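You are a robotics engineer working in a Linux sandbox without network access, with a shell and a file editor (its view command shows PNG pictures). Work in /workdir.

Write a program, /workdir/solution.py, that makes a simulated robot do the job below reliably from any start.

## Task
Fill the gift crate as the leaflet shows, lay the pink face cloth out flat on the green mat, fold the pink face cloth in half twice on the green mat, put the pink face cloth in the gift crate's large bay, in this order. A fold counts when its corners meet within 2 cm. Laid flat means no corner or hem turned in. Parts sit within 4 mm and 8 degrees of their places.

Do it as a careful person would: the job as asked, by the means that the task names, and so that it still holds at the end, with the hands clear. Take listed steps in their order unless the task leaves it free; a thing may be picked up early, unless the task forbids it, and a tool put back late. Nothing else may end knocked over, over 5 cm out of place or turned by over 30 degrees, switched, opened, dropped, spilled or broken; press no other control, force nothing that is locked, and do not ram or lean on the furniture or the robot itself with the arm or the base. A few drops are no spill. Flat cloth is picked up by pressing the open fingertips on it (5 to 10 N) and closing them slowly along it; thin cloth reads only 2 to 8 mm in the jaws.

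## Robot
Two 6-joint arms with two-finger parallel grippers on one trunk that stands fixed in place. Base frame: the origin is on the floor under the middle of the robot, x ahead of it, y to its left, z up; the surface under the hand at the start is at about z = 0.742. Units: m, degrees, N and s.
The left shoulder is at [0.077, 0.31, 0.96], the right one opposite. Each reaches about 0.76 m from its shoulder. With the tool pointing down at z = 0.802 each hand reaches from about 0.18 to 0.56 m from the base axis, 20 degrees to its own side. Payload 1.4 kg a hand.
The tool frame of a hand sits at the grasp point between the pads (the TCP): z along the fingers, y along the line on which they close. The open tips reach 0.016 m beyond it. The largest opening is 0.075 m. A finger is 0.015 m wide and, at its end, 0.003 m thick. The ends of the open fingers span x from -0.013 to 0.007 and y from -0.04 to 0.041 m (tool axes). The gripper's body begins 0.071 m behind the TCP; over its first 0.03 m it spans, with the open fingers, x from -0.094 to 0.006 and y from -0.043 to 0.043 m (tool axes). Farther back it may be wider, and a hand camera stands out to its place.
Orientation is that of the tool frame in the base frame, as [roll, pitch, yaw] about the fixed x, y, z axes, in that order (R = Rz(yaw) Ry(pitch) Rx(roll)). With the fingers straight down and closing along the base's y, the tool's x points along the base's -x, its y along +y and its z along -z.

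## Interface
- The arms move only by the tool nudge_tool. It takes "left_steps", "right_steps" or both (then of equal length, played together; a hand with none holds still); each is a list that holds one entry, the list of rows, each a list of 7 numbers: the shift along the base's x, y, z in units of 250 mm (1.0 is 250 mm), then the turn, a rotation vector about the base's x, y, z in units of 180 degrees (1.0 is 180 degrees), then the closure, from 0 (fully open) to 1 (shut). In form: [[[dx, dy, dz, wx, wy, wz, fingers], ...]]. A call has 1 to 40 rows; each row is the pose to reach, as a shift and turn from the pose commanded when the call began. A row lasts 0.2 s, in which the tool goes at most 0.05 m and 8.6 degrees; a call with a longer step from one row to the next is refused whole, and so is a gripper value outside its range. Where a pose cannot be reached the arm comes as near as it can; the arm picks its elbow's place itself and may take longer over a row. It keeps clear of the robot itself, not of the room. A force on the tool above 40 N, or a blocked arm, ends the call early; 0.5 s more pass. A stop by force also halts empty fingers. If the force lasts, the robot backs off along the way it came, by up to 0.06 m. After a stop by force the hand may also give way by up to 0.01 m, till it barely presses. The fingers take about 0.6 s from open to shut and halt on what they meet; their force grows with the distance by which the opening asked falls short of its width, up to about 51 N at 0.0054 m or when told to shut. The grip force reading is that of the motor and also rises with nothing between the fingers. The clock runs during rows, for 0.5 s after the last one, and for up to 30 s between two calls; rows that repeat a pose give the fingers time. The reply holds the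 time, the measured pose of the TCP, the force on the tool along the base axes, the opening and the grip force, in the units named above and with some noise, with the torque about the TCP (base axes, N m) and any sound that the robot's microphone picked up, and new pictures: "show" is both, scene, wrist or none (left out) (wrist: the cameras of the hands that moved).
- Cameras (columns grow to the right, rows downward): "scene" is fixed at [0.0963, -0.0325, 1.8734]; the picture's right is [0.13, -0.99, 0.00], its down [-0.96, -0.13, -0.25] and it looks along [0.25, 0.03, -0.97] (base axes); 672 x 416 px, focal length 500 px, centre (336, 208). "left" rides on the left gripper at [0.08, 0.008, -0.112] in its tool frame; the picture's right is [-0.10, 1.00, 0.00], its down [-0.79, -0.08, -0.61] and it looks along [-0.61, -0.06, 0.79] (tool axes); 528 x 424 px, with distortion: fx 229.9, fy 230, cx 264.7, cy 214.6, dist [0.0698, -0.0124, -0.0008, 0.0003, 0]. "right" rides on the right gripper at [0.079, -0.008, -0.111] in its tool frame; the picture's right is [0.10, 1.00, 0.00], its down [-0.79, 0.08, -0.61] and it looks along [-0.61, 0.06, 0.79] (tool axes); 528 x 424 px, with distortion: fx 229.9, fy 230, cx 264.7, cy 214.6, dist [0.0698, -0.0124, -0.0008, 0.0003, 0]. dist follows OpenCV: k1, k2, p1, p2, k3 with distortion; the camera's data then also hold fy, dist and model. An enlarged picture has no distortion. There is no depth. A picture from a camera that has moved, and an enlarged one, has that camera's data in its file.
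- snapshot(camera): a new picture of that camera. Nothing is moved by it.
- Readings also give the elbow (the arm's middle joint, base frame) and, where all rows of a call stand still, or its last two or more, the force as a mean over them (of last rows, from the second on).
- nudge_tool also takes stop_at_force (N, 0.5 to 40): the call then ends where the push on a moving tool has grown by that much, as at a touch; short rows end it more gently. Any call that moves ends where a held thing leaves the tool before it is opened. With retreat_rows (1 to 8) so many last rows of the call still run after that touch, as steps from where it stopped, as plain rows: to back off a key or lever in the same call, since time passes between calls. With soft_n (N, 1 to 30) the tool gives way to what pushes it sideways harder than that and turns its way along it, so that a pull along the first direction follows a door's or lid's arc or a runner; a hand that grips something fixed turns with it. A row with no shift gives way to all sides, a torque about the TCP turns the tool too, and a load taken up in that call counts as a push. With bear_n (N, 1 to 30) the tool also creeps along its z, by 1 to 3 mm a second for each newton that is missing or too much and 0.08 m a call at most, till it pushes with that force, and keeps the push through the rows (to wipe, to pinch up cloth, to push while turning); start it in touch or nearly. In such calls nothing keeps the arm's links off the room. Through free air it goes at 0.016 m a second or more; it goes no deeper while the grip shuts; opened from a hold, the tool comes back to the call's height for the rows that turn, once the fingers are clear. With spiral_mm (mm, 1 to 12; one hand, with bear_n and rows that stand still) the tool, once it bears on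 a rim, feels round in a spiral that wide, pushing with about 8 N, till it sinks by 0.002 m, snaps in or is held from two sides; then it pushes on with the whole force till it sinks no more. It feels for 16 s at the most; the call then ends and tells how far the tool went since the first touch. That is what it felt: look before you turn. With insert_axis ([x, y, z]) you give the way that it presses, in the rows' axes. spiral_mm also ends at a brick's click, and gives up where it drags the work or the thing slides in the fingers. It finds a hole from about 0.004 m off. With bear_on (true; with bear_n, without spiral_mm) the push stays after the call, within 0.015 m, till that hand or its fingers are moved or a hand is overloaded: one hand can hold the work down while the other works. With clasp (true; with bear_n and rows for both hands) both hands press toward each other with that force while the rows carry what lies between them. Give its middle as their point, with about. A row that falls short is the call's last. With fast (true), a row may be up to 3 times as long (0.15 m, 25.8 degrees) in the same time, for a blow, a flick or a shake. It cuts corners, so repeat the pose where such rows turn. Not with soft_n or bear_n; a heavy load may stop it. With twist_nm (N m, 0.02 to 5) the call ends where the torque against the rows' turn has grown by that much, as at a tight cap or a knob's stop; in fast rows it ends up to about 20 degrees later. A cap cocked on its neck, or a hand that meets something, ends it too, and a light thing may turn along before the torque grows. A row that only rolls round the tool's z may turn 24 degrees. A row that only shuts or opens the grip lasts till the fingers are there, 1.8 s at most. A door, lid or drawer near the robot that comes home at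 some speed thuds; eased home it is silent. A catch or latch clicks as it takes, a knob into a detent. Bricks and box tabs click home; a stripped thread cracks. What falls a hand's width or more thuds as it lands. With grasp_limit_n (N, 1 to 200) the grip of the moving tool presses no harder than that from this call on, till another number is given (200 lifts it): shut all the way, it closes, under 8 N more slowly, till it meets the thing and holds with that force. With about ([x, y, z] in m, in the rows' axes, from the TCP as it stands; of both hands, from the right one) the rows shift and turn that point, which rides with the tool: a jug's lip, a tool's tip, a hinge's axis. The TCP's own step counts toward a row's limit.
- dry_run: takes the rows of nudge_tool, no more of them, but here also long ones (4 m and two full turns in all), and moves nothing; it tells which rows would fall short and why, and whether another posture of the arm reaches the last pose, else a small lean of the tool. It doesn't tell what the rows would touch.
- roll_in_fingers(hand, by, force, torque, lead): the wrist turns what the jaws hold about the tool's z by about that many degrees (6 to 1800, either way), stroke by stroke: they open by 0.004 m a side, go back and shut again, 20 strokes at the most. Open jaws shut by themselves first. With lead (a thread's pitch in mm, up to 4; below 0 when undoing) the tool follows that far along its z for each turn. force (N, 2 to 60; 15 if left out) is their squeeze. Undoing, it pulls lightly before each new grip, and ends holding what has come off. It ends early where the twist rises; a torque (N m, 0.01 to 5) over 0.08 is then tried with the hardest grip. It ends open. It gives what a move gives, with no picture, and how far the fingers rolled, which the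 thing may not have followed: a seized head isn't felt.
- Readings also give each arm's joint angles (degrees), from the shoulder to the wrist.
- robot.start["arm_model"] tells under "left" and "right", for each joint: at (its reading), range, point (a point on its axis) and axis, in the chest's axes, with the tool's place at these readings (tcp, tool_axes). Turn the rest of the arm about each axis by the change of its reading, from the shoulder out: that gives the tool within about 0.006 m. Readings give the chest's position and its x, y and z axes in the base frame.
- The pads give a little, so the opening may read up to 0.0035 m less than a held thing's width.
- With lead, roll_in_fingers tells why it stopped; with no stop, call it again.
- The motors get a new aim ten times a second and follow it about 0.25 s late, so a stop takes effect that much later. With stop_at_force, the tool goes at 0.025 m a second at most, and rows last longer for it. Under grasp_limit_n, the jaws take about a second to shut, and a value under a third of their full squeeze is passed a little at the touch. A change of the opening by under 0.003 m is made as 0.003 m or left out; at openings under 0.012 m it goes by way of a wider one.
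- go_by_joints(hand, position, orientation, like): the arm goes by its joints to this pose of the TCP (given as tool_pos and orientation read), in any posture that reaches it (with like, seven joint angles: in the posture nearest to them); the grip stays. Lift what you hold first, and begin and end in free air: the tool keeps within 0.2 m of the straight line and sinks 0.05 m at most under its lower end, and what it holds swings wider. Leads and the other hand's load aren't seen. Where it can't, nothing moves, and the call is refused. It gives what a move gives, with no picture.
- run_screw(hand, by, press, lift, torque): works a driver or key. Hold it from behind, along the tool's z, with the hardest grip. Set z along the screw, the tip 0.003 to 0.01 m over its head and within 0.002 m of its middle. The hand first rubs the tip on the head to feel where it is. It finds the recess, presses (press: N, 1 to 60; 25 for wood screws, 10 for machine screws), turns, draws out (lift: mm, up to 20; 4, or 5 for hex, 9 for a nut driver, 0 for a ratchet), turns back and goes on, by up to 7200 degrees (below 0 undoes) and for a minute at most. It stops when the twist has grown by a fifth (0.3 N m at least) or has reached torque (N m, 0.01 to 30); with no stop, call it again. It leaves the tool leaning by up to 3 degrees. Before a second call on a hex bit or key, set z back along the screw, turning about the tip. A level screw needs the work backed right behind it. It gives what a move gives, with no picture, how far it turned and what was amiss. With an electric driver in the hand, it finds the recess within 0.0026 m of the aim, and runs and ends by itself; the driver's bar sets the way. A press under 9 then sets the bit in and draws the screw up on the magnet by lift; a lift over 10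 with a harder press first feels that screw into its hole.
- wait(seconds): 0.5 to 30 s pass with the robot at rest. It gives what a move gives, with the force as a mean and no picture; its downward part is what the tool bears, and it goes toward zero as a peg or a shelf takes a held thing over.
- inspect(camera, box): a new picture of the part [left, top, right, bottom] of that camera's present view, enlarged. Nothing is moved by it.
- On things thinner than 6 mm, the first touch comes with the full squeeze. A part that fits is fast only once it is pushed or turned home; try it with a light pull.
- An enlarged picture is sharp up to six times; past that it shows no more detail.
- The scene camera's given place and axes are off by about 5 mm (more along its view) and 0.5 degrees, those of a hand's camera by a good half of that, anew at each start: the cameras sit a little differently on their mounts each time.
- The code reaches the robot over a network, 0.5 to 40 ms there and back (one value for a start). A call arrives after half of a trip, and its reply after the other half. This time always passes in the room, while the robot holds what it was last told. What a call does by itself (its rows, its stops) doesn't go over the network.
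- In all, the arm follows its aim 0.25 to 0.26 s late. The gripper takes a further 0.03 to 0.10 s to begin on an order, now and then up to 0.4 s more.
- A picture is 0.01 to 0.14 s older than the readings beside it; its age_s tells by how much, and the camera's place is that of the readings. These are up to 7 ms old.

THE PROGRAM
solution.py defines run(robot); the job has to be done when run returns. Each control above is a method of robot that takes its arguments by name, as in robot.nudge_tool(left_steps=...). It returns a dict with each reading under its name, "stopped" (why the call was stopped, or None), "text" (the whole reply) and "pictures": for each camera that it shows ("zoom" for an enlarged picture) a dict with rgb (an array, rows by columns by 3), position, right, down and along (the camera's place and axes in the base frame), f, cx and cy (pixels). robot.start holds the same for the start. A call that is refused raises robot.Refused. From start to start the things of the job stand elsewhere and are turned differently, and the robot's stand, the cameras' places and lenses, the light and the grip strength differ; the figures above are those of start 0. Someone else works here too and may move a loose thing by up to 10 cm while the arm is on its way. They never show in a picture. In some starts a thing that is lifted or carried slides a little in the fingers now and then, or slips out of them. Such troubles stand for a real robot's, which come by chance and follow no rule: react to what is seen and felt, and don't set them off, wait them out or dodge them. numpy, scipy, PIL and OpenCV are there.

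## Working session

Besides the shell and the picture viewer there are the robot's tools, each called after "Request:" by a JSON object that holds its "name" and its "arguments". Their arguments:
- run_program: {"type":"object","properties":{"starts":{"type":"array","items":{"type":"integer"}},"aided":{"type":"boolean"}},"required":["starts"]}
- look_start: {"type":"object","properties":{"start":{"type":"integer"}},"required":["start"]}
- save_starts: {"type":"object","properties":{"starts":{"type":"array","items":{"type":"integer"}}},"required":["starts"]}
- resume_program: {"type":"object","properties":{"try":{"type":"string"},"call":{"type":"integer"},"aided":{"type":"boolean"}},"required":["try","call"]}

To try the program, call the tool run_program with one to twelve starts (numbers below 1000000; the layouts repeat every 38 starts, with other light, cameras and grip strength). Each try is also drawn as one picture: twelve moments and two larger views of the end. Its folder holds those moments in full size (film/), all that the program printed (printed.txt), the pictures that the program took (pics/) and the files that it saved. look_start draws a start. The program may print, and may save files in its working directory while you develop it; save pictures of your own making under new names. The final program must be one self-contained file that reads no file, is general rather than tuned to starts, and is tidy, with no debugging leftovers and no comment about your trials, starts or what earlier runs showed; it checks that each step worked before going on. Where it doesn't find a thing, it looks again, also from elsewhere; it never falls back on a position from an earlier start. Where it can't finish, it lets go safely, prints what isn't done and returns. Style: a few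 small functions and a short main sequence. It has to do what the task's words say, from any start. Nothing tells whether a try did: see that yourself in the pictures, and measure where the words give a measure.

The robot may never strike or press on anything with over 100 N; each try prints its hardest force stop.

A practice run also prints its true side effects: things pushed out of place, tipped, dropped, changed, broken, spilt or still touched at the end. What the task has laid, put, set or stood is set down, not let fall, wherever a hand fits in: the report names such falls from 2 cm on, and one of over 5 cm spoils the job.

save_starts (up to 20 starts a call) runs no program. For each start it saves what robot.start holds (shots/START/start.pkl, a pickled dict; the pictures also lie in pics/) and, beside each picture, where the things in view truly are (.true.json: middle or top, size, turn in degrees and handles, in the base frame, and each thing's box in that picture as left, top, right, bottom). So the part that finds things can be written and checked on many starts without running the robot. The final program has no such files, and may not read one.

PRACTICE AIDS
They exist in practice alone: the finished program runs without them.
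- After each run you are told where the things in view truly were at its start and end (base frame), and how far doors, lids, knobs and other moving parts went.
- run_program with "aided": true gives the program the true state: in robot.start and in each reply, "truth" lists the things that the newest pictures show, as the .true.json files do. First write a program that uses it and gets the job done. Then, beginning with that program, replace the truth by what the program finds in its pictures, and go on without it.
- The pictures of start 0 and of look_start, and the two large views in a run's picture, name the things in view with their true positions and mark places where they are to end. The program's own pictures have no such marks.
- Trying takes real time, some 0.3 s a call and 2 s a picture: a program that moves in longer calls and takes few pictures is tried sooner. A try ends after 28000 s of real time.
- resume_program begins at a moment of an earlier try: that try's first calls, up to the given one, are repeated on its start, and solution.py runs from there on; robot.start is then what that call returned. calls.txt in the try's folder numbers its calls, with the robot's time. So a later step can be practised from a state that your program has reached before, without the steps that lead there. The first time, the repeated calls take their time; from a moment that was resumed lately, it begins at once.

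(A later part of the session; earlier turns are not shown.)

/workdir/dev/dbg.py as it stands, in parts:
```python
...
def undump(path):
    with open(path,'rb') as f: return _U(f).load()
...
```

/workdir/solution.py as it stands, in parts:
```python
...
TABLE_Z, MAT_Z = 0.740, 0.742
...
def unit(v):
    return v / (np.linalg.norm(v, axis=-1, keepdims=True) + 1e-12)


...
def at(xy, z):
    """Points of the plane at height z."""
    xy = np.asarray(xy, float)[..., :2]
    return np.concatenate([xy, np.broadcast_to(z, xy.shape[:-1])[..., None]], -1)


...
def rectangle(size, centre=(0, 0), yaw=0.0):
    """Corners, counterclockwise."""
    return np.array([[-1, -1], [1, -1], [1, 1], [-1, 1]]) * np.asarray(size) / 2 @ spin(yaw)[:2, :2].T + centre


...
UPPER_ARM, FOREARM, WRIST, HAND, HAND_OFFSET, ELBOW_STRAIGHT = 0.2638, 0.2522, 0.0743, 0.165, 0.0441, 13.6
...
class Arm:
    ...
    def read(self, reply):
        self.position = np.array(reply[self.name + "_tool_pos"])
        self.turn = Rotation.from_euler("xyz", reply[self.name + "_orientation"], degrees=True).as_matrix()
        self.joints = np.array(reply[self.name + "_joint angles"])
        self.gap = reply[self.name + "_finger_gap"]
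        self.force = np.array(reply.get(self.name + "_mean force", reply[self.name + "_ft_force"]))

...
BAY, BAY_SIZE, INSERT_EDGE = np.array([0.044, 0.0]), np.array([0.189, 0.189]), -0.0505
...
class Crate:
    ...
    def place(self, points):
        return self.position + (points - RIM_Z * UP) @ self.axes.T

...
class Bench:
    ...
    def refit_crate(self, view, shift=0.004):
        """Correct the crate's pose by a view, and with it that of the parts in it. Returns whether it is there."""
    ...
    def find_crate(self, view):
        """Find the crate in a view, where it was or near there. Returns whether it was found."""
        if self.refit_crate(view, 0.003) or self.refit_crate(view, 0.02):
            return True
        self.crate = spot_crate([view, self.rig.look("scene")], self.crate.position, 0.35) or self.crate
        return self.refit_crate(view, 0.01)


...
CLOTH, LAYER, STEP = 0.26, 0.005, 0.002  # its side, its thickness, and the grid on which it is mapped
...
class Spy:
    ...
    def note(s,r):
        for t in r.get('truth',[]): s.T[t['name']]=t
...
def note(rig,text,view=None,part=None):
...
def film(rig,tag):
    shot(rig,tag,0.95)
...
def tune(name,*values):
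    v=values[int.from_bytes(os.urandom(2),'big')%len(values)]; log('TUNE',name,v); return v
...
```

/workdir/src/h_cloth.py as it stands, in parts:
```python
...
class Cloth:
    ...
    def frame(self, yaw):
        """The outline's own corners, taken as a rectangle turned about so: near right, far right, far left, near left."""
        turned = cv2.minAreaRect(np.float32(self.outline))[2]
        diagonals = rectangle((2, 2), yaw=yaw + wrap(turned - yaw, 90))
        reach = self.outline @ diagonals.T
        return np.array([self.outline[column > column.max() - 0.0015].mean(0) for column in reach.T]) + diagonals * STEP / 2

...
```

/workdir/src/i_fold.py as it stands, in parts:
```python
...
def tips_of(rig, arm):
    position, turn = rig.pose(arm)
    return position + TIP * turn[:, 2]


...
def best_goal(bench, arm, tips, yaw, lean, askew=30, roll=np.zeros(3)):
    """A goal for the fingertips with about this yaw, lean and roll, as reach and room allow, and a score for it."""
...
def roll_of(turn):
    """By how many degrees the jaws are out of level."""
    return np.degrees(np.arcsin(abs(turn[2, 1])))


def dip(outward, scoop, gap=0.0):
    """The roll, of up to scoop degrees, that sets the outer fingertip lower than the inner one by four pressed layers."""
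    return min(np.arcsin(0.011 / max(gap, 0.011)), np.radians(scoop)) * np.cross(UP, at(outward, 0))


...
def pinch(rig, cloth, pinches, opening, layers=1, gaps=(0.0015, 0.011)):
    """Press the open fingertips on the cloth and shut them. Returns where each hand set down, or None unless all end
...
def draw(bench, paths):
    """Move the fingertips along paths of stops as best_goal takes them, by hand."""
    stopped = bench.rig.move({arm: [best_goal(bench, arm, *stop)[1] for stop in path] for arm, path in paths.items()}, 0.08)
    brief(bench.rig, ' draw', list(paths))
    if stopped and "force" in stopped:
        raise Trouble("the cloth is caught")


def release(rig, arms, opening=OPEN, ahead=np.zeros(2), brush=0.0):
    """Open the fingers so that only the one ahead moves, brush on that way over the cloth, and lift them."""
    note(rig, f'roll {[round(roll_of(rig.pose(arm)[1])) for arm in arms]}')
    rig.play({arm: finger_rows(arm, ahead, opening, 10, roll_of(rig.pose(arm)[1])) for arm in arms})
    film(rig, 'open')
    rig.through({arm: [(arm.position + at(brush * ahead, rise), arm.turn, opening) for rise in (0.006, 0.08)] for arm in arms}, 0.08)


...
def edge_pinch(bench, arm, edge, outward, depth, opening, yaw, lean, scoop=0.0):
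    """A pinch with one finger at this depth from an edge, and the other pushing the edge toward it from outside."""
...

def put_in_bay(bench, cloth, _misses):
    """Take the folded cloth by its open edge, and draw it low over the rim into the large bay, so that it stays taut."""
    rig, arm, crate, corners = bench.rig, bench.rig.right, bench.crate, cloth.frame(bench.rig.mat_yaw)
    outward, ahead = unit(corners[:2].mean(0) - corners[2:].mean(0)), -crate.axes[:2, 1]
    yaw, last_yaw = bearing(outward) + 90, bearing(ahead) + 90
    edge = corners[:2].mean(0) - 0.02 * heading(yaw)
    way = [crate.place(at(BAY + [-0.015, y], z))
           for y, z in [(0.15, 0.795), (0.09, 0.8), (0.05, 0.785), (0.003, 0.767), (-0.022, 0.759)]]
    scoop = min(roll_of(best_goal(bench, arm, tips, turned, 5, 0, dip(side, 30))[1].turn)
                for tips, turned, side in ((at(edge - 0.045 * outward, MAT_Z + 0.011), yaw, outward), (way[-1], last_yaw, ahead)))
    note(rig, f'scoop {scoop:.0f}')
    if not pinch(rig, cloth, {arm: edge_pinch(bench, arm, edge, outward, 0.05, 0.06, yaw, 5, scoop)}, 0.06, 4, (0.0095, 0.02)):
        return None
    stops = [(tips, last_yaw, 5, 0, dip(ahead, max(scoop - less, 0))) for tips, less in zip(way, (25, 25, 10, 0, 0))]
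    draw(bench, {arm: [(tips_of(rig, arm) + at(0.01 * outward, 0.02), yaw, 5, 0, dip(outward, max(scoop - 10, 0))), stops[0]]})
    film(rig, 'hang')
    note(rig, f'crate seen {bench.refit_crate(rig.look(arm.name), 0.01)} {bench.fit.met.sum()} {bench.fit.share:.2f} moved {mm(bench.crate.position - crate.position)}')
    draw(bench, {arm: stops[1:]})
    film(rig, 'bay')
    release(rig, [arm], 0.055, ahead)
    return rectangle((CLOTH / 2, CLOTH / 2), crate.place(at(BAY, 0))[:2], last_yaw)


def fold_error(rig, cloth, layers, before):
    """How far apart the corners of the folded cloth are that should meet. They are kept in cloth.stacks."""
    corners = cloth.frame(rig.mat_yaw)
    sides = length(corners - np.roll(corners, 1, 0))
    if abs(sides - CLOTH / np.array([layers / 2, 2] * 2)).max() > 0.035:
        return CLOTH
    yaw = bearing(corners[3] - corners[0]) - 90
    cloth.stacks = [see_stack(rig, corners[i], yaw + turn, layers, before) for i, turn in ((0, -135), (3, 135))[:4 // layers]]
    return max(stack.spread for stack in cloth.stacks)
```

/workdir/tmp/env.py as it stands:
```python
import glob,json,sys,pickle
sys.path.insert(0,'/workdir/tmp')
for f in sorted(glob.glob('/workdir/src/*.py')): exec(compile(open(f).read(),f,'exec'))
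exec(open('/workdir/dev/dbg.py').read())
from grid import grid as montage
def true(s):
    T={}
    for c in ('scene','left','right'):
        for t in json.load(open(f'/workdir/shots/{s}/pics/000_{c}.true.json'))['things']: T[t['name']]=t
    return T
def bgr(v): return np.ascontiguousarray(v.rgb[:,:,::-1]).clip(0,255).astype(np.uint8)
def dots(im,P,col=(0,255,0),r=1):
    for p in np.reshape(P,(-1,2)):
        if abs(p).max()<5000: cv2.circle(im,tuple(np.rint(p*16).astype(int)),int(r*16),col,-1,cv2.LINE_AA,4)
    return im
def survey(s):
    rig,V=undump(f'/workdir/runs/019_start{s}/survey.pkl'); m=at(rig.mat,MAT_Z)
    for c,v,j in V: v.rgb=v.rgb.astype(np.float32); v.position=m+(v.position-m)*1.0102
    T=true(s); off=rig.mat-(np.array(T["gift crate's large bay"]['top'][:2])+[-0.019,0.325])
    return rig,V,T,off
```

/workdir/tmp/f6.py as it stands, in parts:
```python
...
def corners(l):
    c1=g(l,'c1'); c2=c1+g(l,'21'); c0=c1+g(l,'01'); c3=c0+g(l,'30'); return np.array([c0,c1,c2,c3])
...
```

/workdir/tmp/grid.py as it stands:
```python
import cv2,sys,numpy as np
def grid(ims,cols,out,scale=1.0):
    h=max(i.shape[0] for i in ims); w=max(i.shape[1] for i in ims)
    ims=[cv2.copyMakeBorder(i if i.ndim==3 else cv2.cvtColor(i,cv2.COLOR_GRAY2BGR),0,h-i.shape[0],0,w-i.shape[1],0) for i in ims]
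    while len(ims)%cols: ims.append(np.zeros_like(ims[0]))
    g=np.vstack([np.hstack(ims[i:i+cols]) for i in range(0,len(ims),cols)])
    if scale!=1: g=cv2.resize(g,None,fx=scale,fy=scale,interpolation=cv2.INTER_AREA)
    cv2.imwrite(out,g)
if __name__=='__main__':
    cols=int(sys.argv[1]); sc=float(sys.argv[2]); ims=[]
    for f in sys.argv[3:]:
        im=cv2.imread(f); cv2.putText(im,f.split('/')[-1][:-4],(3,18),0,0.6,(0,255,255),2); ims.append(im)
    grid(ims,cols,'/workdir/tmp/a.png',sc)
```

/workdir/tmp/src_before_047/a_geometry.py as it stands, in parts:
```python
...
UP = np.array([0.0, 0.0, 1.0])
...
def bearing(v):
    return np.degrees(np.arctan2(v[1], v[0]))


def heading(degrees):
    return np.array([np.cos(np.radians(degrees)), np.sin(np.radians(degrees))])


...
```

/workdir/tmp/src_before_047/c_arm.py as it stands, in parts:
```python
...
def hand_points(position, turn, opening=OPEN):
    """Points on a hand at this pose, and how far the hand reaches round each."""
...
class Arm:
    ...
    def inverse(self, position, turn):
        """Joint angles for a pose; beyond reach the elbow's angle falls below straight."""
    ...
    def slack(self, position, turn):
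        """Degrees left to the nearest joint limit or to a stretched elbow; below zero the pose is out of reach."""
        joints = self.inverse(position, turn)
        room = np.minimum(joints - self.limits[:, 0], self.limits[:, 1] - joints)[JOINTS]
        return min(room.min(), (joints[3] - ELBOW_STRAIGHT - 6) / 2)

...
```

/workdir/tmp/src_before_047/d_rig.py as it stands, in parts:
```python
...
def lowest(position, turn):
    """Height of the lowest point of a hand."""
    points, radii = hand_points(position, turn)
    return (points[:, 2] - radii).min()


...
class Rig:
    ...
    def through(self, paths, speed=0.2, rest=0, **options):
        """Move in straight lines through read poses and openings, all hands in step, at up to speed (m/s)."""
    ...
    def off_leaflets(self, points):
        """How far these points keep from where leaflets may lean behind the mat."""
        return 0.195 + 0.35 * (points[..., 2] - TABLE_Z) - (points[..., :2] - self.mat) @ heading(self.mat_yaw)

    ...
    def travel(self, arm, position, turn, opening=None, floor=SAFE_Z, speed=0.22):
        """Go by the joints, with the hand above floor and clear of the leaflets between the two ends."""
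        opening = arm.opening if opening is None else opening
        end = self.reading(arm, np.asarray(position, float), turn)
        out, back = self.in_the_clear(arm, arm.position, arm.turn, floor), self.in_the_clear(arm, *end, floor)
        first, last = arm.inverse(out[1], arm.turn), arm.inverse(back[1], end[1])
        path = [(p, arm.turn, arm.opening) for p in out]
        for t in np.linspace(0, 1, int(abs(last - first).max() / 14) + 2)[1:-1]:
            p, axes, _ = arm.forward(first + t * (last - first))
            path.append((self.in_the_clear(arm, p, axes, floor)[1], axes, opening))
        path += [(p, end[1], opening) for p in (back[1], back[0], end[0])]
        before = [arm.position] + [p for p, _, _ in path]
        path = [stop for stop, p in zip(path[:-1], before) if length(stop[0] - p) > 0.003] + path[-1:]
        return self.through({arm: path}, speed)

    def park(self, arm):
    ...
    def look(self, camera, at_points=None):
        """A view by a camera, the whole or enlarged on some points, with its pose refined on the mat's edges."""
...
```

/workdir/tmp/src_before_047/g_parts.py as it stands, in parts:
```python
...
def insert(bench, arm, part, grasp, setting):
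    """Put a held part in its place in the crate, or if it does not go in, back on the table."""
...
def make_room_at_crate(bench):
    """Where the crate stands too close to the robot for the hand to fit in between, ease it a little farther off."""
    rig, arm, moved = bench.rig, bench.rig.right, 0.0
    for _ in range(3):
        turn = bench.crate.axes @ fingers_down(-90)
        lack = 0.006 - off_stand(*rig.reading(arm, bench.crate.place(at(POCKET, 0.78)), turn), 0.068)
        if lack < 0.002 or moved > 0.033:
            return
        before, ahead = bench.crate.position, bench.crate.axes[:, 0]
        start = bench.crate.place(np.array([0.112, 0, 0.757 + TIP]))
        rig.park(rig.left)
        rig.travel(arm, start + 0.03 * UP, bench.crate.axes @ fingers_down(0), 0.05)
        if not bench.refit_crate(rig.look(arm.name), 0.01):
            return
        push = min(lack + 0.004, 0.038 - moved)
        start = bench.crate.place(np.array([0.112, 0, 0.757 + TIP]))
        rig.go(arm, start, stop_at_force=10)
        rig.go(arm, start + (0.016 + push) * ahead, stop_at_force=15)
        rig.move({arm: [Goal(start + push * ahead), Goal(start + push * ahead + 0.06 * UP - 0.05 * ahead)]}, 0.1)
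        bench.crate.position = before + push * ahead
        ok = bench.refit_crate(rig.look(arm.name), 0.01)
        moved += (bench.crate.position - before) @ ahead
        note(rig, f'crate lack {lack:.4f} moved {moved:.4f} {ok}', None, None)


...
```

View /workdir/tmp/a.png

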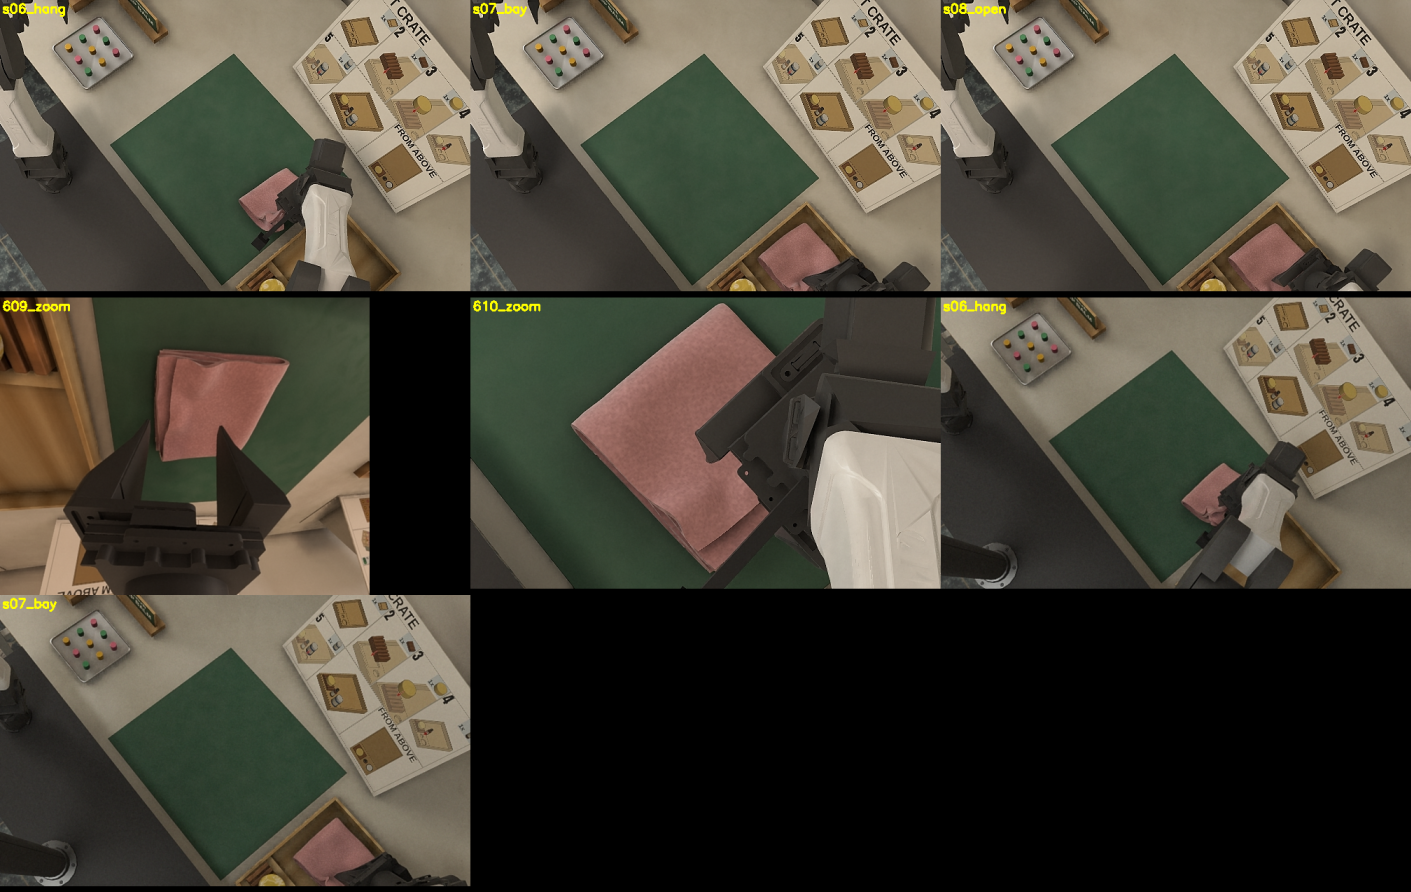

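```bash
cd /workdir && grep -n -B3 -A8 "TEXT 278" runs/047_start8/log.txt | cut -c1-200; grep -n -B2 -A8 "TEXT 328" runs/047_start17/log.txt | cut -c1-200; sed -n '277,282p' runs/047_start8/calls.txt | cut -c1-300; cat > tmp/g1.py <<'E'
import sys; sys.path.insert(0,'tmp')
from env import *
np.set_printoptions(precision=3)
rig,(bench,cloth)=undump(sys.argv[1]); corners=cloth.frame(rig.mat_yaw); print(corners, rig.mat)
far, near = corners[[1, 2]].mean(0), corners[[0, 3]].mean(0); yaw = bearing(far - near)
P={arm: edge_pinch(bench, arm, corner + 0.014 * heading(yaw - 90 * arm.side), heading(yaw + 15 * arm.side),0.032, 0.04, yaw - 75 * arm.side, 20) for arm, corner in zip(rig.arms, corners[[2, 1]])}
def play(rows,**k):
    for arm,path in rows.items():
        for i,(p,t,o) in enumerate(path): print(arm.name[0],i+1,p,arm.inverse(p,t).round(0),round(arm.slack(p,t)),f'low {lowest(p,t):.3f} leaf {(rig.off_leaflets(hand_points(p,t)[0])-hand_points(p,t)[1]).min():.3f}')
        arm.position,arm.turn=path[-1][:2]
rig.play=play
print(rig.left.limits.T,rig.left.joints,rig.right.position)
g=P[rig.left].goal; rig.travel(rig.left,g.position+0.065*UP,g.turn,0.04,floor=0.8)
E
python3 tmp/g1.py runs/047_start8/st277.pkl; python3 tmp/g1.py runs/047_start17/st327.pkl
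```

```text
89-277   442 CLOTH 1.059 FLAT [267,260,260,263] [366,376] mid [-31,1] | open 1.0 top 0.754 d [267,377,259,265,367,262]
90-STATE st277 call 277
91-STAGE 1
92:  TEXT 278 nudge_tool stopped in row 25 (left hand): the force on the tool passed its limit at 40 N (the readings are from after the stop); the commanded pose is now the measured one
93- touch  l [598,71,745] f[4,-2,0] gap39.7 r [581,-152,750] f[-6,-1,1] gap39.9
94- shut  l [584,67,742] f[4,0,9] gap5.5 r [571,-144,747] f[4,0,9] gap3.6
95- draw  l [414,80,800] f[2,-1,-1] gap5.3 r [396,-133,801] f[2,2,-1] gap3.4
96- slid l [10,3] true [11,4]
97- slid r [8,-2] true [10,-1]
98- draw  l [377,87,762] f[0,0,2] gap5.3 r [362,-131,764] f[0,0,2] gap3.4
99-  film fold1 0.52 0.776 30[28,-22] 21[27,-1] 01[20,266] 32[21,245] c1[319,-141]
100-298   477 roll [39, 33]
124-STATE st327 call 327
125-STAGE 1
126:  TEXT 328 nudge_tool left hand out of reach, approached as far as the arm can: row 17 (row 17: the arm can't take that pose from this posture; short by 0.019 m and 3.0 degrees)
127- touch  l [584,51,748] f[-3,2,2] gap39.8 r [569,-179,752] f[-3,0,2] gap39.4
128- shut  l [574,43,746] f[5,0,9] gap2.0 r [561,-172,749] f[2,-2,9] gap3.7
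129-  TEXT 342 nudge_tool stopped in row 10 (left hand): the held thing left the tool; the commanded pose is now the measured one
130- draw stopped in row 10 (left hand): the held thing left the tool; the comma l [510,45,805] f[1,-1,0] gap0.0 r [495,-168,805] f[0,0,0] gap3.7
131- slid l [6,-3] true [11,-3]
132- slid r [0,-4] true [3,-2]
133- draw  l [363,54,762] f[0,1,2] gap0.0 r [341,-162,760] f[1,1,2] gap3.7
134-  film fold1 0.56 0.781 30[162,-109] 21[48,-3] 01[62,260] 32[176,154] c1[296,-160]
277 442.3 s inspect
278 450.0 s nudge_tool
279 454.3 s nudge_tool
280 455.4 s wait
281 455.4 s inspect
282 456.5 s wait
[[ 0.326 -0.145]
 [ 0.592 -0.171]
 [ 0.608  0.089]
 [ 0.35   0.117]] [ 0.5  -0.03]
[[-148.  -88.    0.    2.  -88.    2. -118.]
 [ 173.  118.    0.  175.   88.  178.  118.]] [-57.5  10.6   0.   92.4  71.8  92.7  -0.6] [ 0.219 -0.537  0.978]
l 1 [0.238 0.555 0.979] [-54.  13.   0.  90.  72.  92.  -2.] 16 low 0.961 leaf 0.470
l 2 [0.262 0.554 0.977] [-50.  16.   0.  87.  72.  91.  -5.] 16 low 0.960 leaf 0.443
l 3 [0.287 0.554 0.976] [-47.  19.   0.  83.  72.  90.  -7.] 16 low 0.958 leaf 0.417
l 4 [0.311 0.553 0.974] [-44.  22.   0.  79.  72.  90. -10.] 16 low 0.957 leaf 0.392
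l 5 [0.336 0.543 0.971] [-40.  24.   0.  77.  72.  89. -12.] 16 low 0.954 leaf 0.367
l 6 [0.36  0.533 0.967] [-37.  27.   0.  74.  72.  88. -14.] 16 low 0.951 leaf 0.343
l 7 [0.385 0.523 0.964] [-34.  30.   0.  70.  72.  87. -16.] 16 low 0.947 leaf 0.320
l 8 [0.41  0.514 0.96 ] [-31.  33.   0.  66.  73.  87. -19.] 15 low 0.943 leaf 0.297
l 9 [0.432 0.495 0.954] [-27.  35.   0.  64.  72.  86. -21.] 16 low 0.937 leaf 0.278
l 10 [0.454 0.477 0.949] [-24.  37.   0.  61.  72.  85. -23.] 16 low 0.931 leaf 0.260
l 11 [0.476 0.458 0.943] [-21.  40.   0.  57.  72.  84. -25.] 16 low 0.926 leaf 0.233
l 12 [0.498 0.439 0.937] [-17.  44.   0.  52.  73.  84. -28.] 15 low 0.920 leaf 0.207
l 13 [0.514 0.413 0.93 ] [-14.  46.   0.  51.  72.  83. -30.] 16 low 0.913 leaf 0.187
l 14 [0.529 0.387 0.923] [-10.  48.   0.  49.  72.  82. -32.] 15 low 0.906 leaf 0.168
l 15 [0.545 0.361 0.916] [ -7.  51.   0.  45.  72.  81. -34.] 13 low 0.898 leaf 0.150
l 16 [0.561 0.335 0.908] [ -4.  55.   0.  39.  74.  80. -37.] 10 low 0.891 leaf 0.133
l 17 [0.568 0.303 0.9  ] [ -1.  56.   0.  39.  72.  80. -39.] 10 low 0.883 leaf 0.125
l 18 [0.576 0.272 0.891] [  3.  58.   0.  38.  71.  79. -41.] 9 low 0.874 leaf 0.118
l 19 [0.583 0.24  0.883] [  6.  61.   0.  34.  71.  78. -44.] 7 low 0.865 leaf 0.112
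l 20 [0.59  0.208 0.874] [  9.  67.   0.  25.  74.  77. -46.] 3 low 0.856 leaf 0.106
l 21 [0.588 0.175 0.864] [ 13.  66.   0.  29.  70.  77. -48.] 5 low 0.845 leaf 0.109
l 22 [0.585 0.141 0.853] [ 16.  67.   0.  29.  69.  76. -50.] 5 low 0.835 leaf 0.106
l 23 [0.583 0.107 0.843] [ 19.  71.   0.  25.  69.  75. -53.] 3 low 0.824 leaf 0.104
l 24 [0.58  0.073 0.833] [ 23.  72.   0.  25.  67.  74. -55.] 2 low 0.812 leaf 0.102
l 25 [0.58  0.073 0.833] [ 23.  72.   0.  25.  67.  74. -55.] 2 low 0.812 leaf 0.102
[[ 0.318 -0.173]
 [ 0.581 -0.196]
 [ 0.599  0.064]
 [ 0.337  0.092]] [ 0.48  -0.085]
[[-148.  -88.    0.    2.  -88.    2. -118.]
 [ 173.  118.    0.  175.   88.  178.  118.]] [-55.8  15.8   0.   86.8  75.   89.    2.1] [ 0.238 -0.522  0.979]
l 1 [0.269 0.55  0.976] [-51.  19.   0.  83.  75.  88.   0.] 13 low 0.959 leaf 0.419
l 2 [0.3   0.547 0.975] [-47.  22.   0.  78.  75.  87.  -2.] 13 low 0.957 leaf 0.386
l 3 [0.331 0.543 0.974] [-43.  26.   0.  73.  76.  87.  -5.] 12 low 0.956 leaf 0.353
l 4 [0.362 0.528 0.971] [-38.  29.   0.  70.  76.  86.  -7.] 12 low 0.952 leaf 0.322
l 5 [0.393 0.513 0.967] [-34.  32.   0.  65.  76.  85.  -9.] 12 low 0.948 leaf 0.292
l 6 [0.423 0.499 0.963] [-30.  37.   0.  59.  77.  84. -12.] 11 low 0.944 leaf 0.263
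l 7 [0.449 0.473 0.958] [-25.  39.   0.  56.  77.  84. -14.] 11 low 0.938 leaf 0.239
l 8 [0.475 0.448 0.952] [-21.  42.   0.  52.  77.  83. -16.] 11 low 0.932 leaf 0.217
l 9 [0.502 0.423 0.946] [-17.  47.   0.  45.  78.  82. -19.] 10 low 0.926 leaf 0.188
l 10 [0.52  0.388 0.938] [-12.  49.   0.  44.  77.  81. -21.] 11 low 0.918 leaf 0.164
l 11 [0.538 0.354 0.931] [ -8.  52.   0.  40.  77.  80. -23.] 10 low 0.911 leaf 0.142
l 12 [0.556 0.32  0.923] [ -4.  58.   0.  31.  80.  80. -26.] 6 low 0.903 leaf 0.120
l 13 [0.563 0.28  0.914] [  1.  58.   0.  33.  77.  79. -28.] 7 low 0.894 leaf 0.111
l 14 [0.57  0.24  0.905] [  5.  61.   0.  30.  76.  78. -30.] 5 low 0.886 leaf 0.103
l 15 [0.577 0.201 0.896] [  9.  64.   0.  24.  77.  77. -32.] 2 low 0.877 leaf 0.097
l 16 [0.58  0.166 0.879] [ 13.  68.   0.  21.  76.  77. -34.] 1 low 0.861 leaf 0.091
l 17 [0.583 0.132 0.862] [ 16.  69.   0.  23.  71.  76. -36.] 2 low 0.845 leaf 0.088
l 18 [0.586 0.098 0.846] [ 19.  71.   0.  24.  67.  76. -37.] 2 low 0.828 leaf 0.085
l 19 [0.589 0.064 0.829] [ 22.  73.   0.  24.  62.  75. -39.] 2 low 0.810 leaf 0.074
l 20 [0.589 0.064 0.829] [ 22.  73.   0.  24.  62.  75. -39.] 2 low 0.810 leaf 0.074
```

```bash
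cd /workdir; for s in 1 3 8 10 12 13 15 17 19 21 22 23; do echo -n "$s: "; grep -E "PLAN|LOST|hover False|UNSEATED|FOUND|stood|cloth has" runs/047_start$s/log.txt | awk '{printf "%s", ($3=="PLAN"? " "substr($5,1,4)"("$6$7")" : ($3=="FOUND"?" F":($3=="stood"?"_":" "$3)))}' | sed 's/(vial/(/; s/left/l/g; s/right/r/g' | cut -c1-300; echo; done
```

```text
1:  F dish(7.9l)_ dish(14.3r) soap(12.7l)_ soap(8.8r) LOST F soap(8.8r) oil(17.6)_ oil(vial15.0) LOST F F F oil(vial17.0) jar(17.3l) hover LOST F jar(17.3l)_ jar(17.3r)

3:  dish(12.2r)_ dish(14.7r) LOST F dish(12.2l)_ dish(14.7r) soap(17.7l)_ soap(8.7r) LOST F soap(8.4r) oil(15.6) jar(16.0l)_ jar(17.9r)

8:  dish(8.3l)_ dish(14.3r) soap(-11.9l)_ soap(8.5r) oil(17.5)_ oil(vial15.2) jar(17.2l)_ jar(17.1r)

10:  dish(11.0l)_ dish(6.5r) LOST F dish(6.3r) soap(16.7l)_ soap(8.5r) LOST F soap(8.4r) oil(15.8)_ oil(vial14.5) jar(14.5l)_ jar(13.9r)

12:  dish(6.4l)_ dish(14.0r) soap(4.4l) hover LOST F soap(2.0l)_ soap(7.8r) oil(17.3)_ oil(vial15.5) jar(17.3l)_ jar(17.8r)_ jar(17.8r)

13:  dish(3.8l)_ dish(5.4r) LOST F dish(5.8r) soap(13.0l)_ soap(8.1r) oil(17.9)_ oil(vial14.1) jar(17.7l)_ jar(10.8r)

15:  dish(17.1l)_ dish(13.5r) soap(13.1l)_ soap(8.7r) oil(17.9)_ oil(vial15.2) jar(17.9l)_ jar(17.2r)

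17:  dish(11.5l)_ dish(15.0r) soap(16.9l)_ soap(8.4r) oil(-0.3)_ oil(vial15.8) jar(17.1l)_ jar(17.7r)

19:  dish(5.3r) soap(17.9l)_ soap(8.6r) oil(12.2) jar(14.9l)_ jar(17.8r)

21:  dish(7.4l) LOST F dish(12.0l) LOST F dish(11.7l)_ dish(15.0r) soap(16.6l)_ soap(8.4r) oil(17.9) hover LOST F oil(vial-1.9)_ oil(vial12.8)_ oil(vial15.7) jar(16.2l) LOST F jar(15.8l)_ jar(17.1r)

22:  dish(14.6l) hover LOST F dish(13.3l)_ dish(14.1r) soap(16.4l)_ soap(8.6r) oil(7.5)_ oil(vial15.8) jar(11.6l)_ jar(17.3r)

23:  dish(-1.8l)_ dish(6.0r) soap(17.9l)_ soap(7.1r) oil(17.9)_ oil(vial15.8) jar(15.9l)_ jar(17.7r)
```

```bash
cd /workdir && python3 - <<'E'
def sub(f,a,b):
    s=open(f).read(); assert s.count(a)==1,(f,a,s.count(a)); open(f,'w').write(s.replace(a,b))
f='src/i_fold.py'
s=open(f).read()
i=s.index('def put_in_bay'); j=s.index('def fold_error')
s=s[:i]+'''def put_in_bay(bench, cloth, _misses):
    """Take the folded cloth by its open edge, and draw it low over the rim into the large bay, so that it stays taut."""
    def stop(y, z, roll):
        return bench.crate.place(at(BAY + [-0.015, y], z)), bearing(ahead) + 90, 5, 0, dip(ahead, max(roll, 0))

    rig, arm, corners = bench.rig, bench.rig.right, cloth.frame(bench.rig.mat_yaw)
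    outward, ahead = unit(corners[:2].mean(0) - corners[2:].mean(0)), -bench.crate.axes[:2, 1]
    yaw = bearing(outward) + 90
    edge = corners[:2].mean(0) - 0.02 * heading(yaw)
    ends = (at(edge - 0.045 * outward, MAT_Z + 0.011), yaw, 5, 0, dip(outward, 30)), stop(-0.022, 0.759, 30)
    scoop = min(roll_of(best_goal(bench, arm, *end)[1].turn) for end in ends)
    note(rig, f'scoop {scoop:.0f}')
    if not pinch(rig, cloth, {arm: edge_pinch(bench, arm, edge, outward, 0.05, 0.06, yaw, 5, scoop)}, 0.06, 4, (0.0095, 0.02)):
        return None
    lifted = tips_of(rig, arm) + at(0.01 * outward, 0.02), yaw, 5, 0, dip(outward, max(scoop - 10, 0))
    draw(bench, {arm: [lifted, stop(0.15, 0.8, scoop - 25)]})
    film(rig, 'hang')
    bench.find_crate(rig.look(arm.name))
    draw(bench, {arm: [stop(0.09, 0.803, scoop - 25), stop(0.05, 0.787, scoop - 10), stop(0.003, 0.767, scoop),
                       stop(-0.022, tune('low', 0.759, 0.765), scoop)]})
    film(rig, 'bay')
    release(rig, [arm], 0.055, ahead)
    return rectangle((CLOTH / 2, CLOTH / 2), bench.crate.place(at(BAY, 0))[:2], bearing(ahead))


'''+s[j:]
open(f,'w').write(s)
sub('src/d_rig.py','''        return self.through({arm: path}, speed)
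''','''        stretched = min(first[3], last[3]) < ELBOW_STRAIGHT + 20
        return self.through({arm: path}, 0.6 * speed if stretched else speed)
''')
f='src/g_parts.py'
sub(f,"        ok = bench.refit_crate(","        bench.refit_crate(")
sub(f," {moved:.4f} {ok}'"," {moved:.4f}'")
E
cat > clean.sh <<'E'
#!/bin/bash
cd /workdir; cat src/*.py | grep -v -E '^\s*((note\w*|film|brief)\(.*\)|(part|self)\.fit = \w+)$' > solution.py
python3 -m py_compile solution.py && python3 tmp/lint.py solution.py x; grep -n -E 'tune\(|note|film\(|brief|\bmm\(|log\(' solution.py; wc -l solution.py
E
chmod +x clean.sh; ./clean.sh; ./mk.sh dbg full
```

```text
UNDEFINED tune in put_in_bay 2098
unused ['least_squares']
unused local search_profiles {'count'}
unused local finger_edge {'_outside'}
unused local fold_toward_robot {'_misses'}
unused local fold_to_the_right {'_misses'}
unused local put_in_bay {'_misses'}
167:    r, g, b = np.moveaxis(np.log(np.maximum(rgb, 0) + 4), -1, 0)
2115:                       stop(-0.022, tune('low', 0.759, 0.765), scoop)]})
2199 solution.py
built
```

Request:
{"name": "run_program", "arguments": {"starts": [24,25,26,27,28,29,30,31,32,33,34,35], "aided": true}}

```text
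start 24: the program ran to its end; ended at 704 s after 439 calls; force stops 0; side effects: none; picture: runs/048_start24/film.png
truly, at the start (base frame, m): soap dish middle [0.301, 0.287, 0.751], turned 14.0 degrees; round soap middle [0.456, 0.314, 0.752], turned 16.0 degrees; bath oil vial middle [0.531, 0.267, 0.776], turned -141.0 degrees; salt jar middle [0.645, 0.319, 0.773], turned 15.0 degrees; pink face cloth middle [0.492, 0.014, 0.763], its own corners [[0.492, 0.09, 0.745], [0.436, -0.002, 0.745], [0.527, -0.117, 0.745], [0.564, 0.09, 0.746]], 33% lying open; green mat top [0.433, 0.025, 0.742], turned 90.0 degrees; gift crate's large bay top [0.452, -0.3, 0.745], turned 90.0 degrees; yellow cap middle [0.353, 0.409, 0.753], turned -90.0 degrees; green cap middle [0.311, 0.409, 0.753], turned -90.0 degrees; pink cap middle [0.394, 0.409, 0.753], turned -90.0 degrees; yellow cap middle [0.353, 0.45, 0.753], turned -90.0 degrees; pink cap middle [0.311, 0.45, 0.753], turned -90.0 degrees; green cap middle [0.394, 0.45, 0.753], turned -90.0 degrees; cap tray middle [0.353, 0.45, 0.744], turned -90.0 degrees; display sign middle [0.508, 0.45, 0.78], turned -90.0 degrees; green cap middle [0.353, 0.492, 0.753], turned -90.0 degrees
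truly, at the end (base frame, m): soap dish middle [0.313, -0.253, 0.769], turned 90.0 degrees; round soap middle [0.313, -0.253, 0.793], turned 15.0 degrees; bath oil vial middle [0.311, -0.319, 0.794], turned 54.0 degrees; salt jar middle [0.313, -0.366, 0.791], turned 150.0 degrees; pink face cloth middle [0.453, -0.303, 0.757], its own corners [[0.389, -0.362, 0.768], [0.386, -0.361, 0.748], [0.39, -0.37, 0.753], [0.397, -0.372, 0.759]], 26% lying open; green mat top [0.433, 0.025, 0.742], turned 90.0 degrees; gift crate's large bay top [0.451, -0.299, 0.745], turned 90.0 degrees; yellow cap middle [0.311, 0.492, 0.753], turned -90.0 degrees; pink cap middle [0.311, 0.45, 0.753], turned -90.0 degrees; green cap middle [0.353, 0.492, 0.753], turned -90.0 degrees; yellow cap middle [0.353, 0.45, 0.753], turned -90.0 degrees; brown soap box left front ear middle [0.322, -0.609, 0.741], turned to 0.0 degrees (shut 90.0, open 0.0); green cap middle [0.311, 0.409, 0.753], turned -90.0 degrees; lavender soap middle [0.368, -0.495, 0.752], turned -86.0 degrees; pink cap middle [0.394, 0.492, 0.753], turned -90.0 degrees; cap tray middle [0.353, 0.45, 0.744], turned -90.0 degrees
truly, parts that move: brown soap box left back ear turns from 90 (shut) to 0 (open) degrees: 0 at the start, 0 to 0 on the way, 0 at the end; brown soap box left front ear turns from 90 (shut) to 0 (open) degrees: 0 at the start, 0 to 0 on the way, 0 at the end; brown soap box left lid wing turns from 90 (shut) to 0 (open) degrees: 0 at the start, 0 to 0 on the way, 0 at the end; brown soap box left side turns from 90 (shut) to 0 (open) degrees: 0 at the start, 0 to 0 on the way, 0 at the end; brown soap box inner wall turns from 90 (shut) to 0 (open) degrees: 0 at the start, 0 to 0 on the way, 0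 at the end; brown soap box wall top turns from 90 (shut) to 0 (open) degrees: 0 at the start, 0 to 0 on the way, 0 at the end; brown soap box front wall turns from 90 (shut) to 0 (open) degrees: -0 at the start, -0 to -0 on the way, -0 at the end; brown soap box back wall turns from 90 (shut) to 0 (open) degrees: -0 at the start, -0 to -0 on the way, -0 at the end
clock 704

start 25: the program ran to its end; ended at 714 s after 455 calls; force stops 0; side effects: none; picture: runs/048_start25/film.png
truly, at the start (base frame, m): soap dish middle [0.243, 0.306, 0.751], turned 34.0 degrees; round soap middle [0.397, 0.268, 0.752], turned 66.0 degrees; bath oil vial middle [0.492, 0.307, 0.776], turned -39.0 degrees; salt jar middle [0.609, 0.268, 0.773], turned -72.0 degrees; pink face cloth middle [0.446, 0.053, 0.763], its own corners [[0.45, 0.123, 0.745], [0.389, 0.04, 0.745], [0.477, -0.079, 0.745], [0.525, 0.123, 0.746]], 33% lying open; green mat top [0.383, 0.025, 0.742], turned 90.0 degrees; gift crate's large bay top [0.402, -0.3, 0.745], turned 90.0 degrees; yellow cap middle [0.303, 0.409, 0.753], turned -90.0 degrees; pink cap middle [0.344, 0.409, 0.753], turned -90.0 degrees; green cap middle [0.262, 0.409, 0.753], turned -90.0 degrees; yellow cap middle [0.303, 0.45, 0.753], turned -90.0 degrees; green cap middle [0.344, 0.45, 0.753], turned -90.0 degrees; pink cap middle [0.262, 0.45, 0.753], turned -90.0 degrees; cap tray middle [0.303, 0.45, 0.744], turned -90.0 degrees; display sign middle [0.458, 0.45, 0.78], turned -90.0 degrees; green cap middle [0.303, 0.491, 0.753], turned -90.0 degrees
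truly, at the end (base frame, m): soap dish middle [0.264, -0.256, 0.769], turned -90.0 degrees; round soap middle [0.262, -0.256, 0.793], turned 66.0 degrees; bath oil vial middle [0.263, -0.321, 0.794], turned 138.0 degrees; salt jar middle [0.263, -0.368, 0.791], turned -73.0 degrees; pink face cloth middle [0.404, -0.302, 0.757], its own corners [[0.341, -0.355, 0.766], [0.338, -0.361, 0.748], [0.345, -0.371, 0.752], [0.344, -0.371, 0.758]], 26% lying open; green mat top [0.383, 0.025, 0.742], turned 90.0 degrees; gift crate's large bay top [0.402, -0.301, 0.745], turned 90.0 degrees; yellow cap middle [0.262, 0.491, 0.753], turned -90.0 degrees; pink cap middle [0.262, 0.45, 0.753], turned -90.0 degrees; green cap middle [0.303, 0.491, 0.753], turned -90.0 degrees; yellow cap middle [0.303, 0.45, 0.753], turned -90.0 degrees; brown soap box left front ear middle [0.271, -0.609, 0.741], turned to 0.0 degrees (shut 90.0, open 0.0); green cap middle [0.262, 0.409, 0.753], turned -90.0 degrees; lavender soap middle [0.318, -0.495, 0.752], turned -86.0 degrees; pink cap middle [0.344, 0.491, 0.753], turned -90.0 degrees; cap tray middle [0.303, 0.45, 0.744], turned -90.0 degrees
truly, parts that move: brown soap box left side turns from 90 (shut) to 0 (open) degrees: 0 at the start, 0 to 0 on the way, 0 at the end; brown soap box left back ear turns from 90 (shut) to 0 (open) degrees: 0 at the start, 0 to 0 on the way, 0 at the end; brown soap box back wall turns from 90 (shut) to 0 (open) degrees: -0 at the start, -0 to -0 on the way, -0 at the end; brown soap box left lid wing turns from 90 (shut) to 0 (open) degrees: 0 at the start, 0 to 0 on the way, 0 at the end; brown soap box right side turns from 90 (shut) to 0 (open) degrees: 0 at the start, 0 to 0 on the way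, 0 at the end; brown soap box left front ear turns from 90 (shut) to 0 (open) degrees: 0 at the start, 0 to 0 on the way, 0 at the end; brown soap box inner wall turns from 90 (shut) to 0 (open) degrees: 0 at the start, 0 to 0 on the way, 0 at the end; brown soap box lid turns from 90 (shut) to 0 (open) degrees: 0 at the start, 0 to 0 on the way, 0 at the end
clock 714

start 26: the program ran to its end; ended at 1751 s after 877 calls; force stops 0; side effects: none; picture: runs/048_start26/film.png
truly, at the start (base frame, m): soap dish middle [0.288, 0.154, 0.751], turned -63.0 degrees; round soap middle [0.462, 0.164, 0.752], turned -104.0 degrees; bath oil vial middle [0.537, 0.155, 0.776], turned -88.0 degrees; salt jar middle [0.625, 0.129, 0.773], turned 112.0 degrees; pink face cloth middle [0.417, -0.149, 0.763], its own corners [[0.401, -0.074, 0.745], [0.367, -0.175, 0.745], [0.477, -0.273, 0.745], [0.464, -0.055, 0.747]], 34% lying open; gift crate's large bay top [0.452, -0.45, 0.745], turned 90.0 degrees; yellow cap middle [0.312, 0.341, 0.753], turned -90.0 degrees; green cap middle [0.353, 0.341, 0.753], turned -90.0 degrees; pink cap middle [0.312, 0.3, 0.753], turned -90.0 degrees; pink cap middle [0.394, 0.341, 0.753], turned -90.0 degrees; yellow cap middle [0.353, 0.3, 0.753], turned -90.0 degrees; cap tray middle [0.353, 0.3, 0.744], turned -90.0 degrees; green cap middle [0.394, 0.3, 0.753], turned -90.0 degrees; green cap middle [0.312, 0.259, 0.753], turned -90.0 degrees; yellow cap middle [0.353, 0.259, 0.753], turned -90.0 degrees; lip balm display middle [0.463, 0.5, 0.782], turned -90.0 degrees
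truly, at the end (base frame, m): soap dish middle [0.312, -0.403, 0.769], turned 90.0 degrees; round soap middle [0.312, -0.403, 0.793], turned -90.0 degrees; bath oil vial middle [0.312, -0.469, 0.794], turned 14.0 degrees; salt jar middle [0.312, -0.516, 0.791], turned -110.0 degrees; pink face cloth middle [0.402, -0.079, 0.747], its own corners [[0.285, 0.062, 0.747], [0.261, -0.196, 0.745], [0.494, -0.223, 0.745], [0.488, 0.046, 0.745]], 88% lying open; green mat top [0.433, -0.125, 0.742], turned 90.0 degrees; gift crate's large bay top [0.452, -0.45, 0.745], turned 90.0 degrees; mint lip balm middle [0.372, 0.654, 0.776], turned -40.0 degrees; honey lip balm middle [0.372, 0.7, 0.776], turned -90.0 degrees; yellow cap middle [0.312, 0.341, 0.753], turned -90.0 degrees; rose lip balm middle [0.418, 0.654, 0.776], turned -40.0 degrees; green cap middle [0.353, 0.341, 0.753], turned -90.0 degrees; pink cap middle [0.312, 0.3, 0.753], turned -90.0 degrees; lip balm display middle [0.463, 0.5, 0.782], turned -90.0 degrees; pink cap middle [0.394, 0.341, 0.753], turned -90.0 degrees; honey lip balm middle [0.464, 0.654, 0.776], turned 10.0 degrees
truly, parts that move: brown soap box left front ear turns from 90 (shut) to 0 (open) degrees: 0 at the start, 0 to 0 on the way, 0 at the end; brown soap box left side turns from 90 (shut) to 0 (open) degrees: 0 at the start, 0 to 0 on the way, 0 at the end; brown soap box left back ear turns from 90 (shut) to 0 (open) degrees: 0 at the start, 0 to 0 on the way, 0 at the end; brown soap box inner wall turns from 90 (shut) to 0 (open) degrees: 0 at the start, 0 to 0 on the way, 0 at the end; brown soap box wall top turns from 90 (shut) to 0 (open) degrees: 0 at the start, 0 to 0 on the way, 0 at the end; brown soap box front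 wall turns from 90 (shut) to 0 (open) degrees: -0 at the start, -0 to -0 on the way, -0 at the end
EXC TimeoutError('clock') ['run:2367', 'run:2224', 'fold_and_stow:2190', 'see_cloth:1797', 'look:697', 'call:565', 'f:2251', 'note:2365']

start 27: the program ran to its end; ended at 848 s after 721 calls; force stops 0; side effects: none; picture: runs/048_start27/film.png
truly, at the start (base frame, m): soap dish middle [0.494, 0.304, 0.751], turned -80.0 degrees; round soap middle [0.356, 0.231, 0.752], turned -76.0 degrees; bath oil vial middle [0.426, 0.264, 0.776], turned -132.0 degrees; salt jar middle [0.225, 0.239, 0.773], turned -41.0 degrees; pink face cloth middle [0.313, -0.004, 0.764], its own corners [[0.333, 0.067, 0.746], [0.261, 0.009, 0.745], [0.324, -0.141, 0.745], [0.392, 0.061, 0.748]], 34% lying open; green mat top [0.333, -0.025, 0.742], turned 90.0 degrees; gift crate's large bay top [0.352, -0.35, 0.745], turned 90.0 degrees; gift crate middle [0.308, -0.35, 0.756], turned -90.0 degrees; pink cap middle [0.294, 0.359, 0.753], turned -90.0 degrees; yellow cap middle [0.253, 0.359, 0.753], turned -90.0 degrees; display sign middle [0.408, 0.4, 0.78], turned -90.0 degrees; gift leaflet middle [0.656, -0.013, 0.873], turned -84.0 degrees; green cap middle [0.294, 0.4, 0.753], turned -90.0 degrees; yellow cap middle [0.253, 0.4, 0.753], turned -90.0 degrees; cap tray middle [0.253, 0.4, 0.744], turned -90.0 degrees; sign rest middle [0.408, 0.4, 0.749], turned -90.0 degrees
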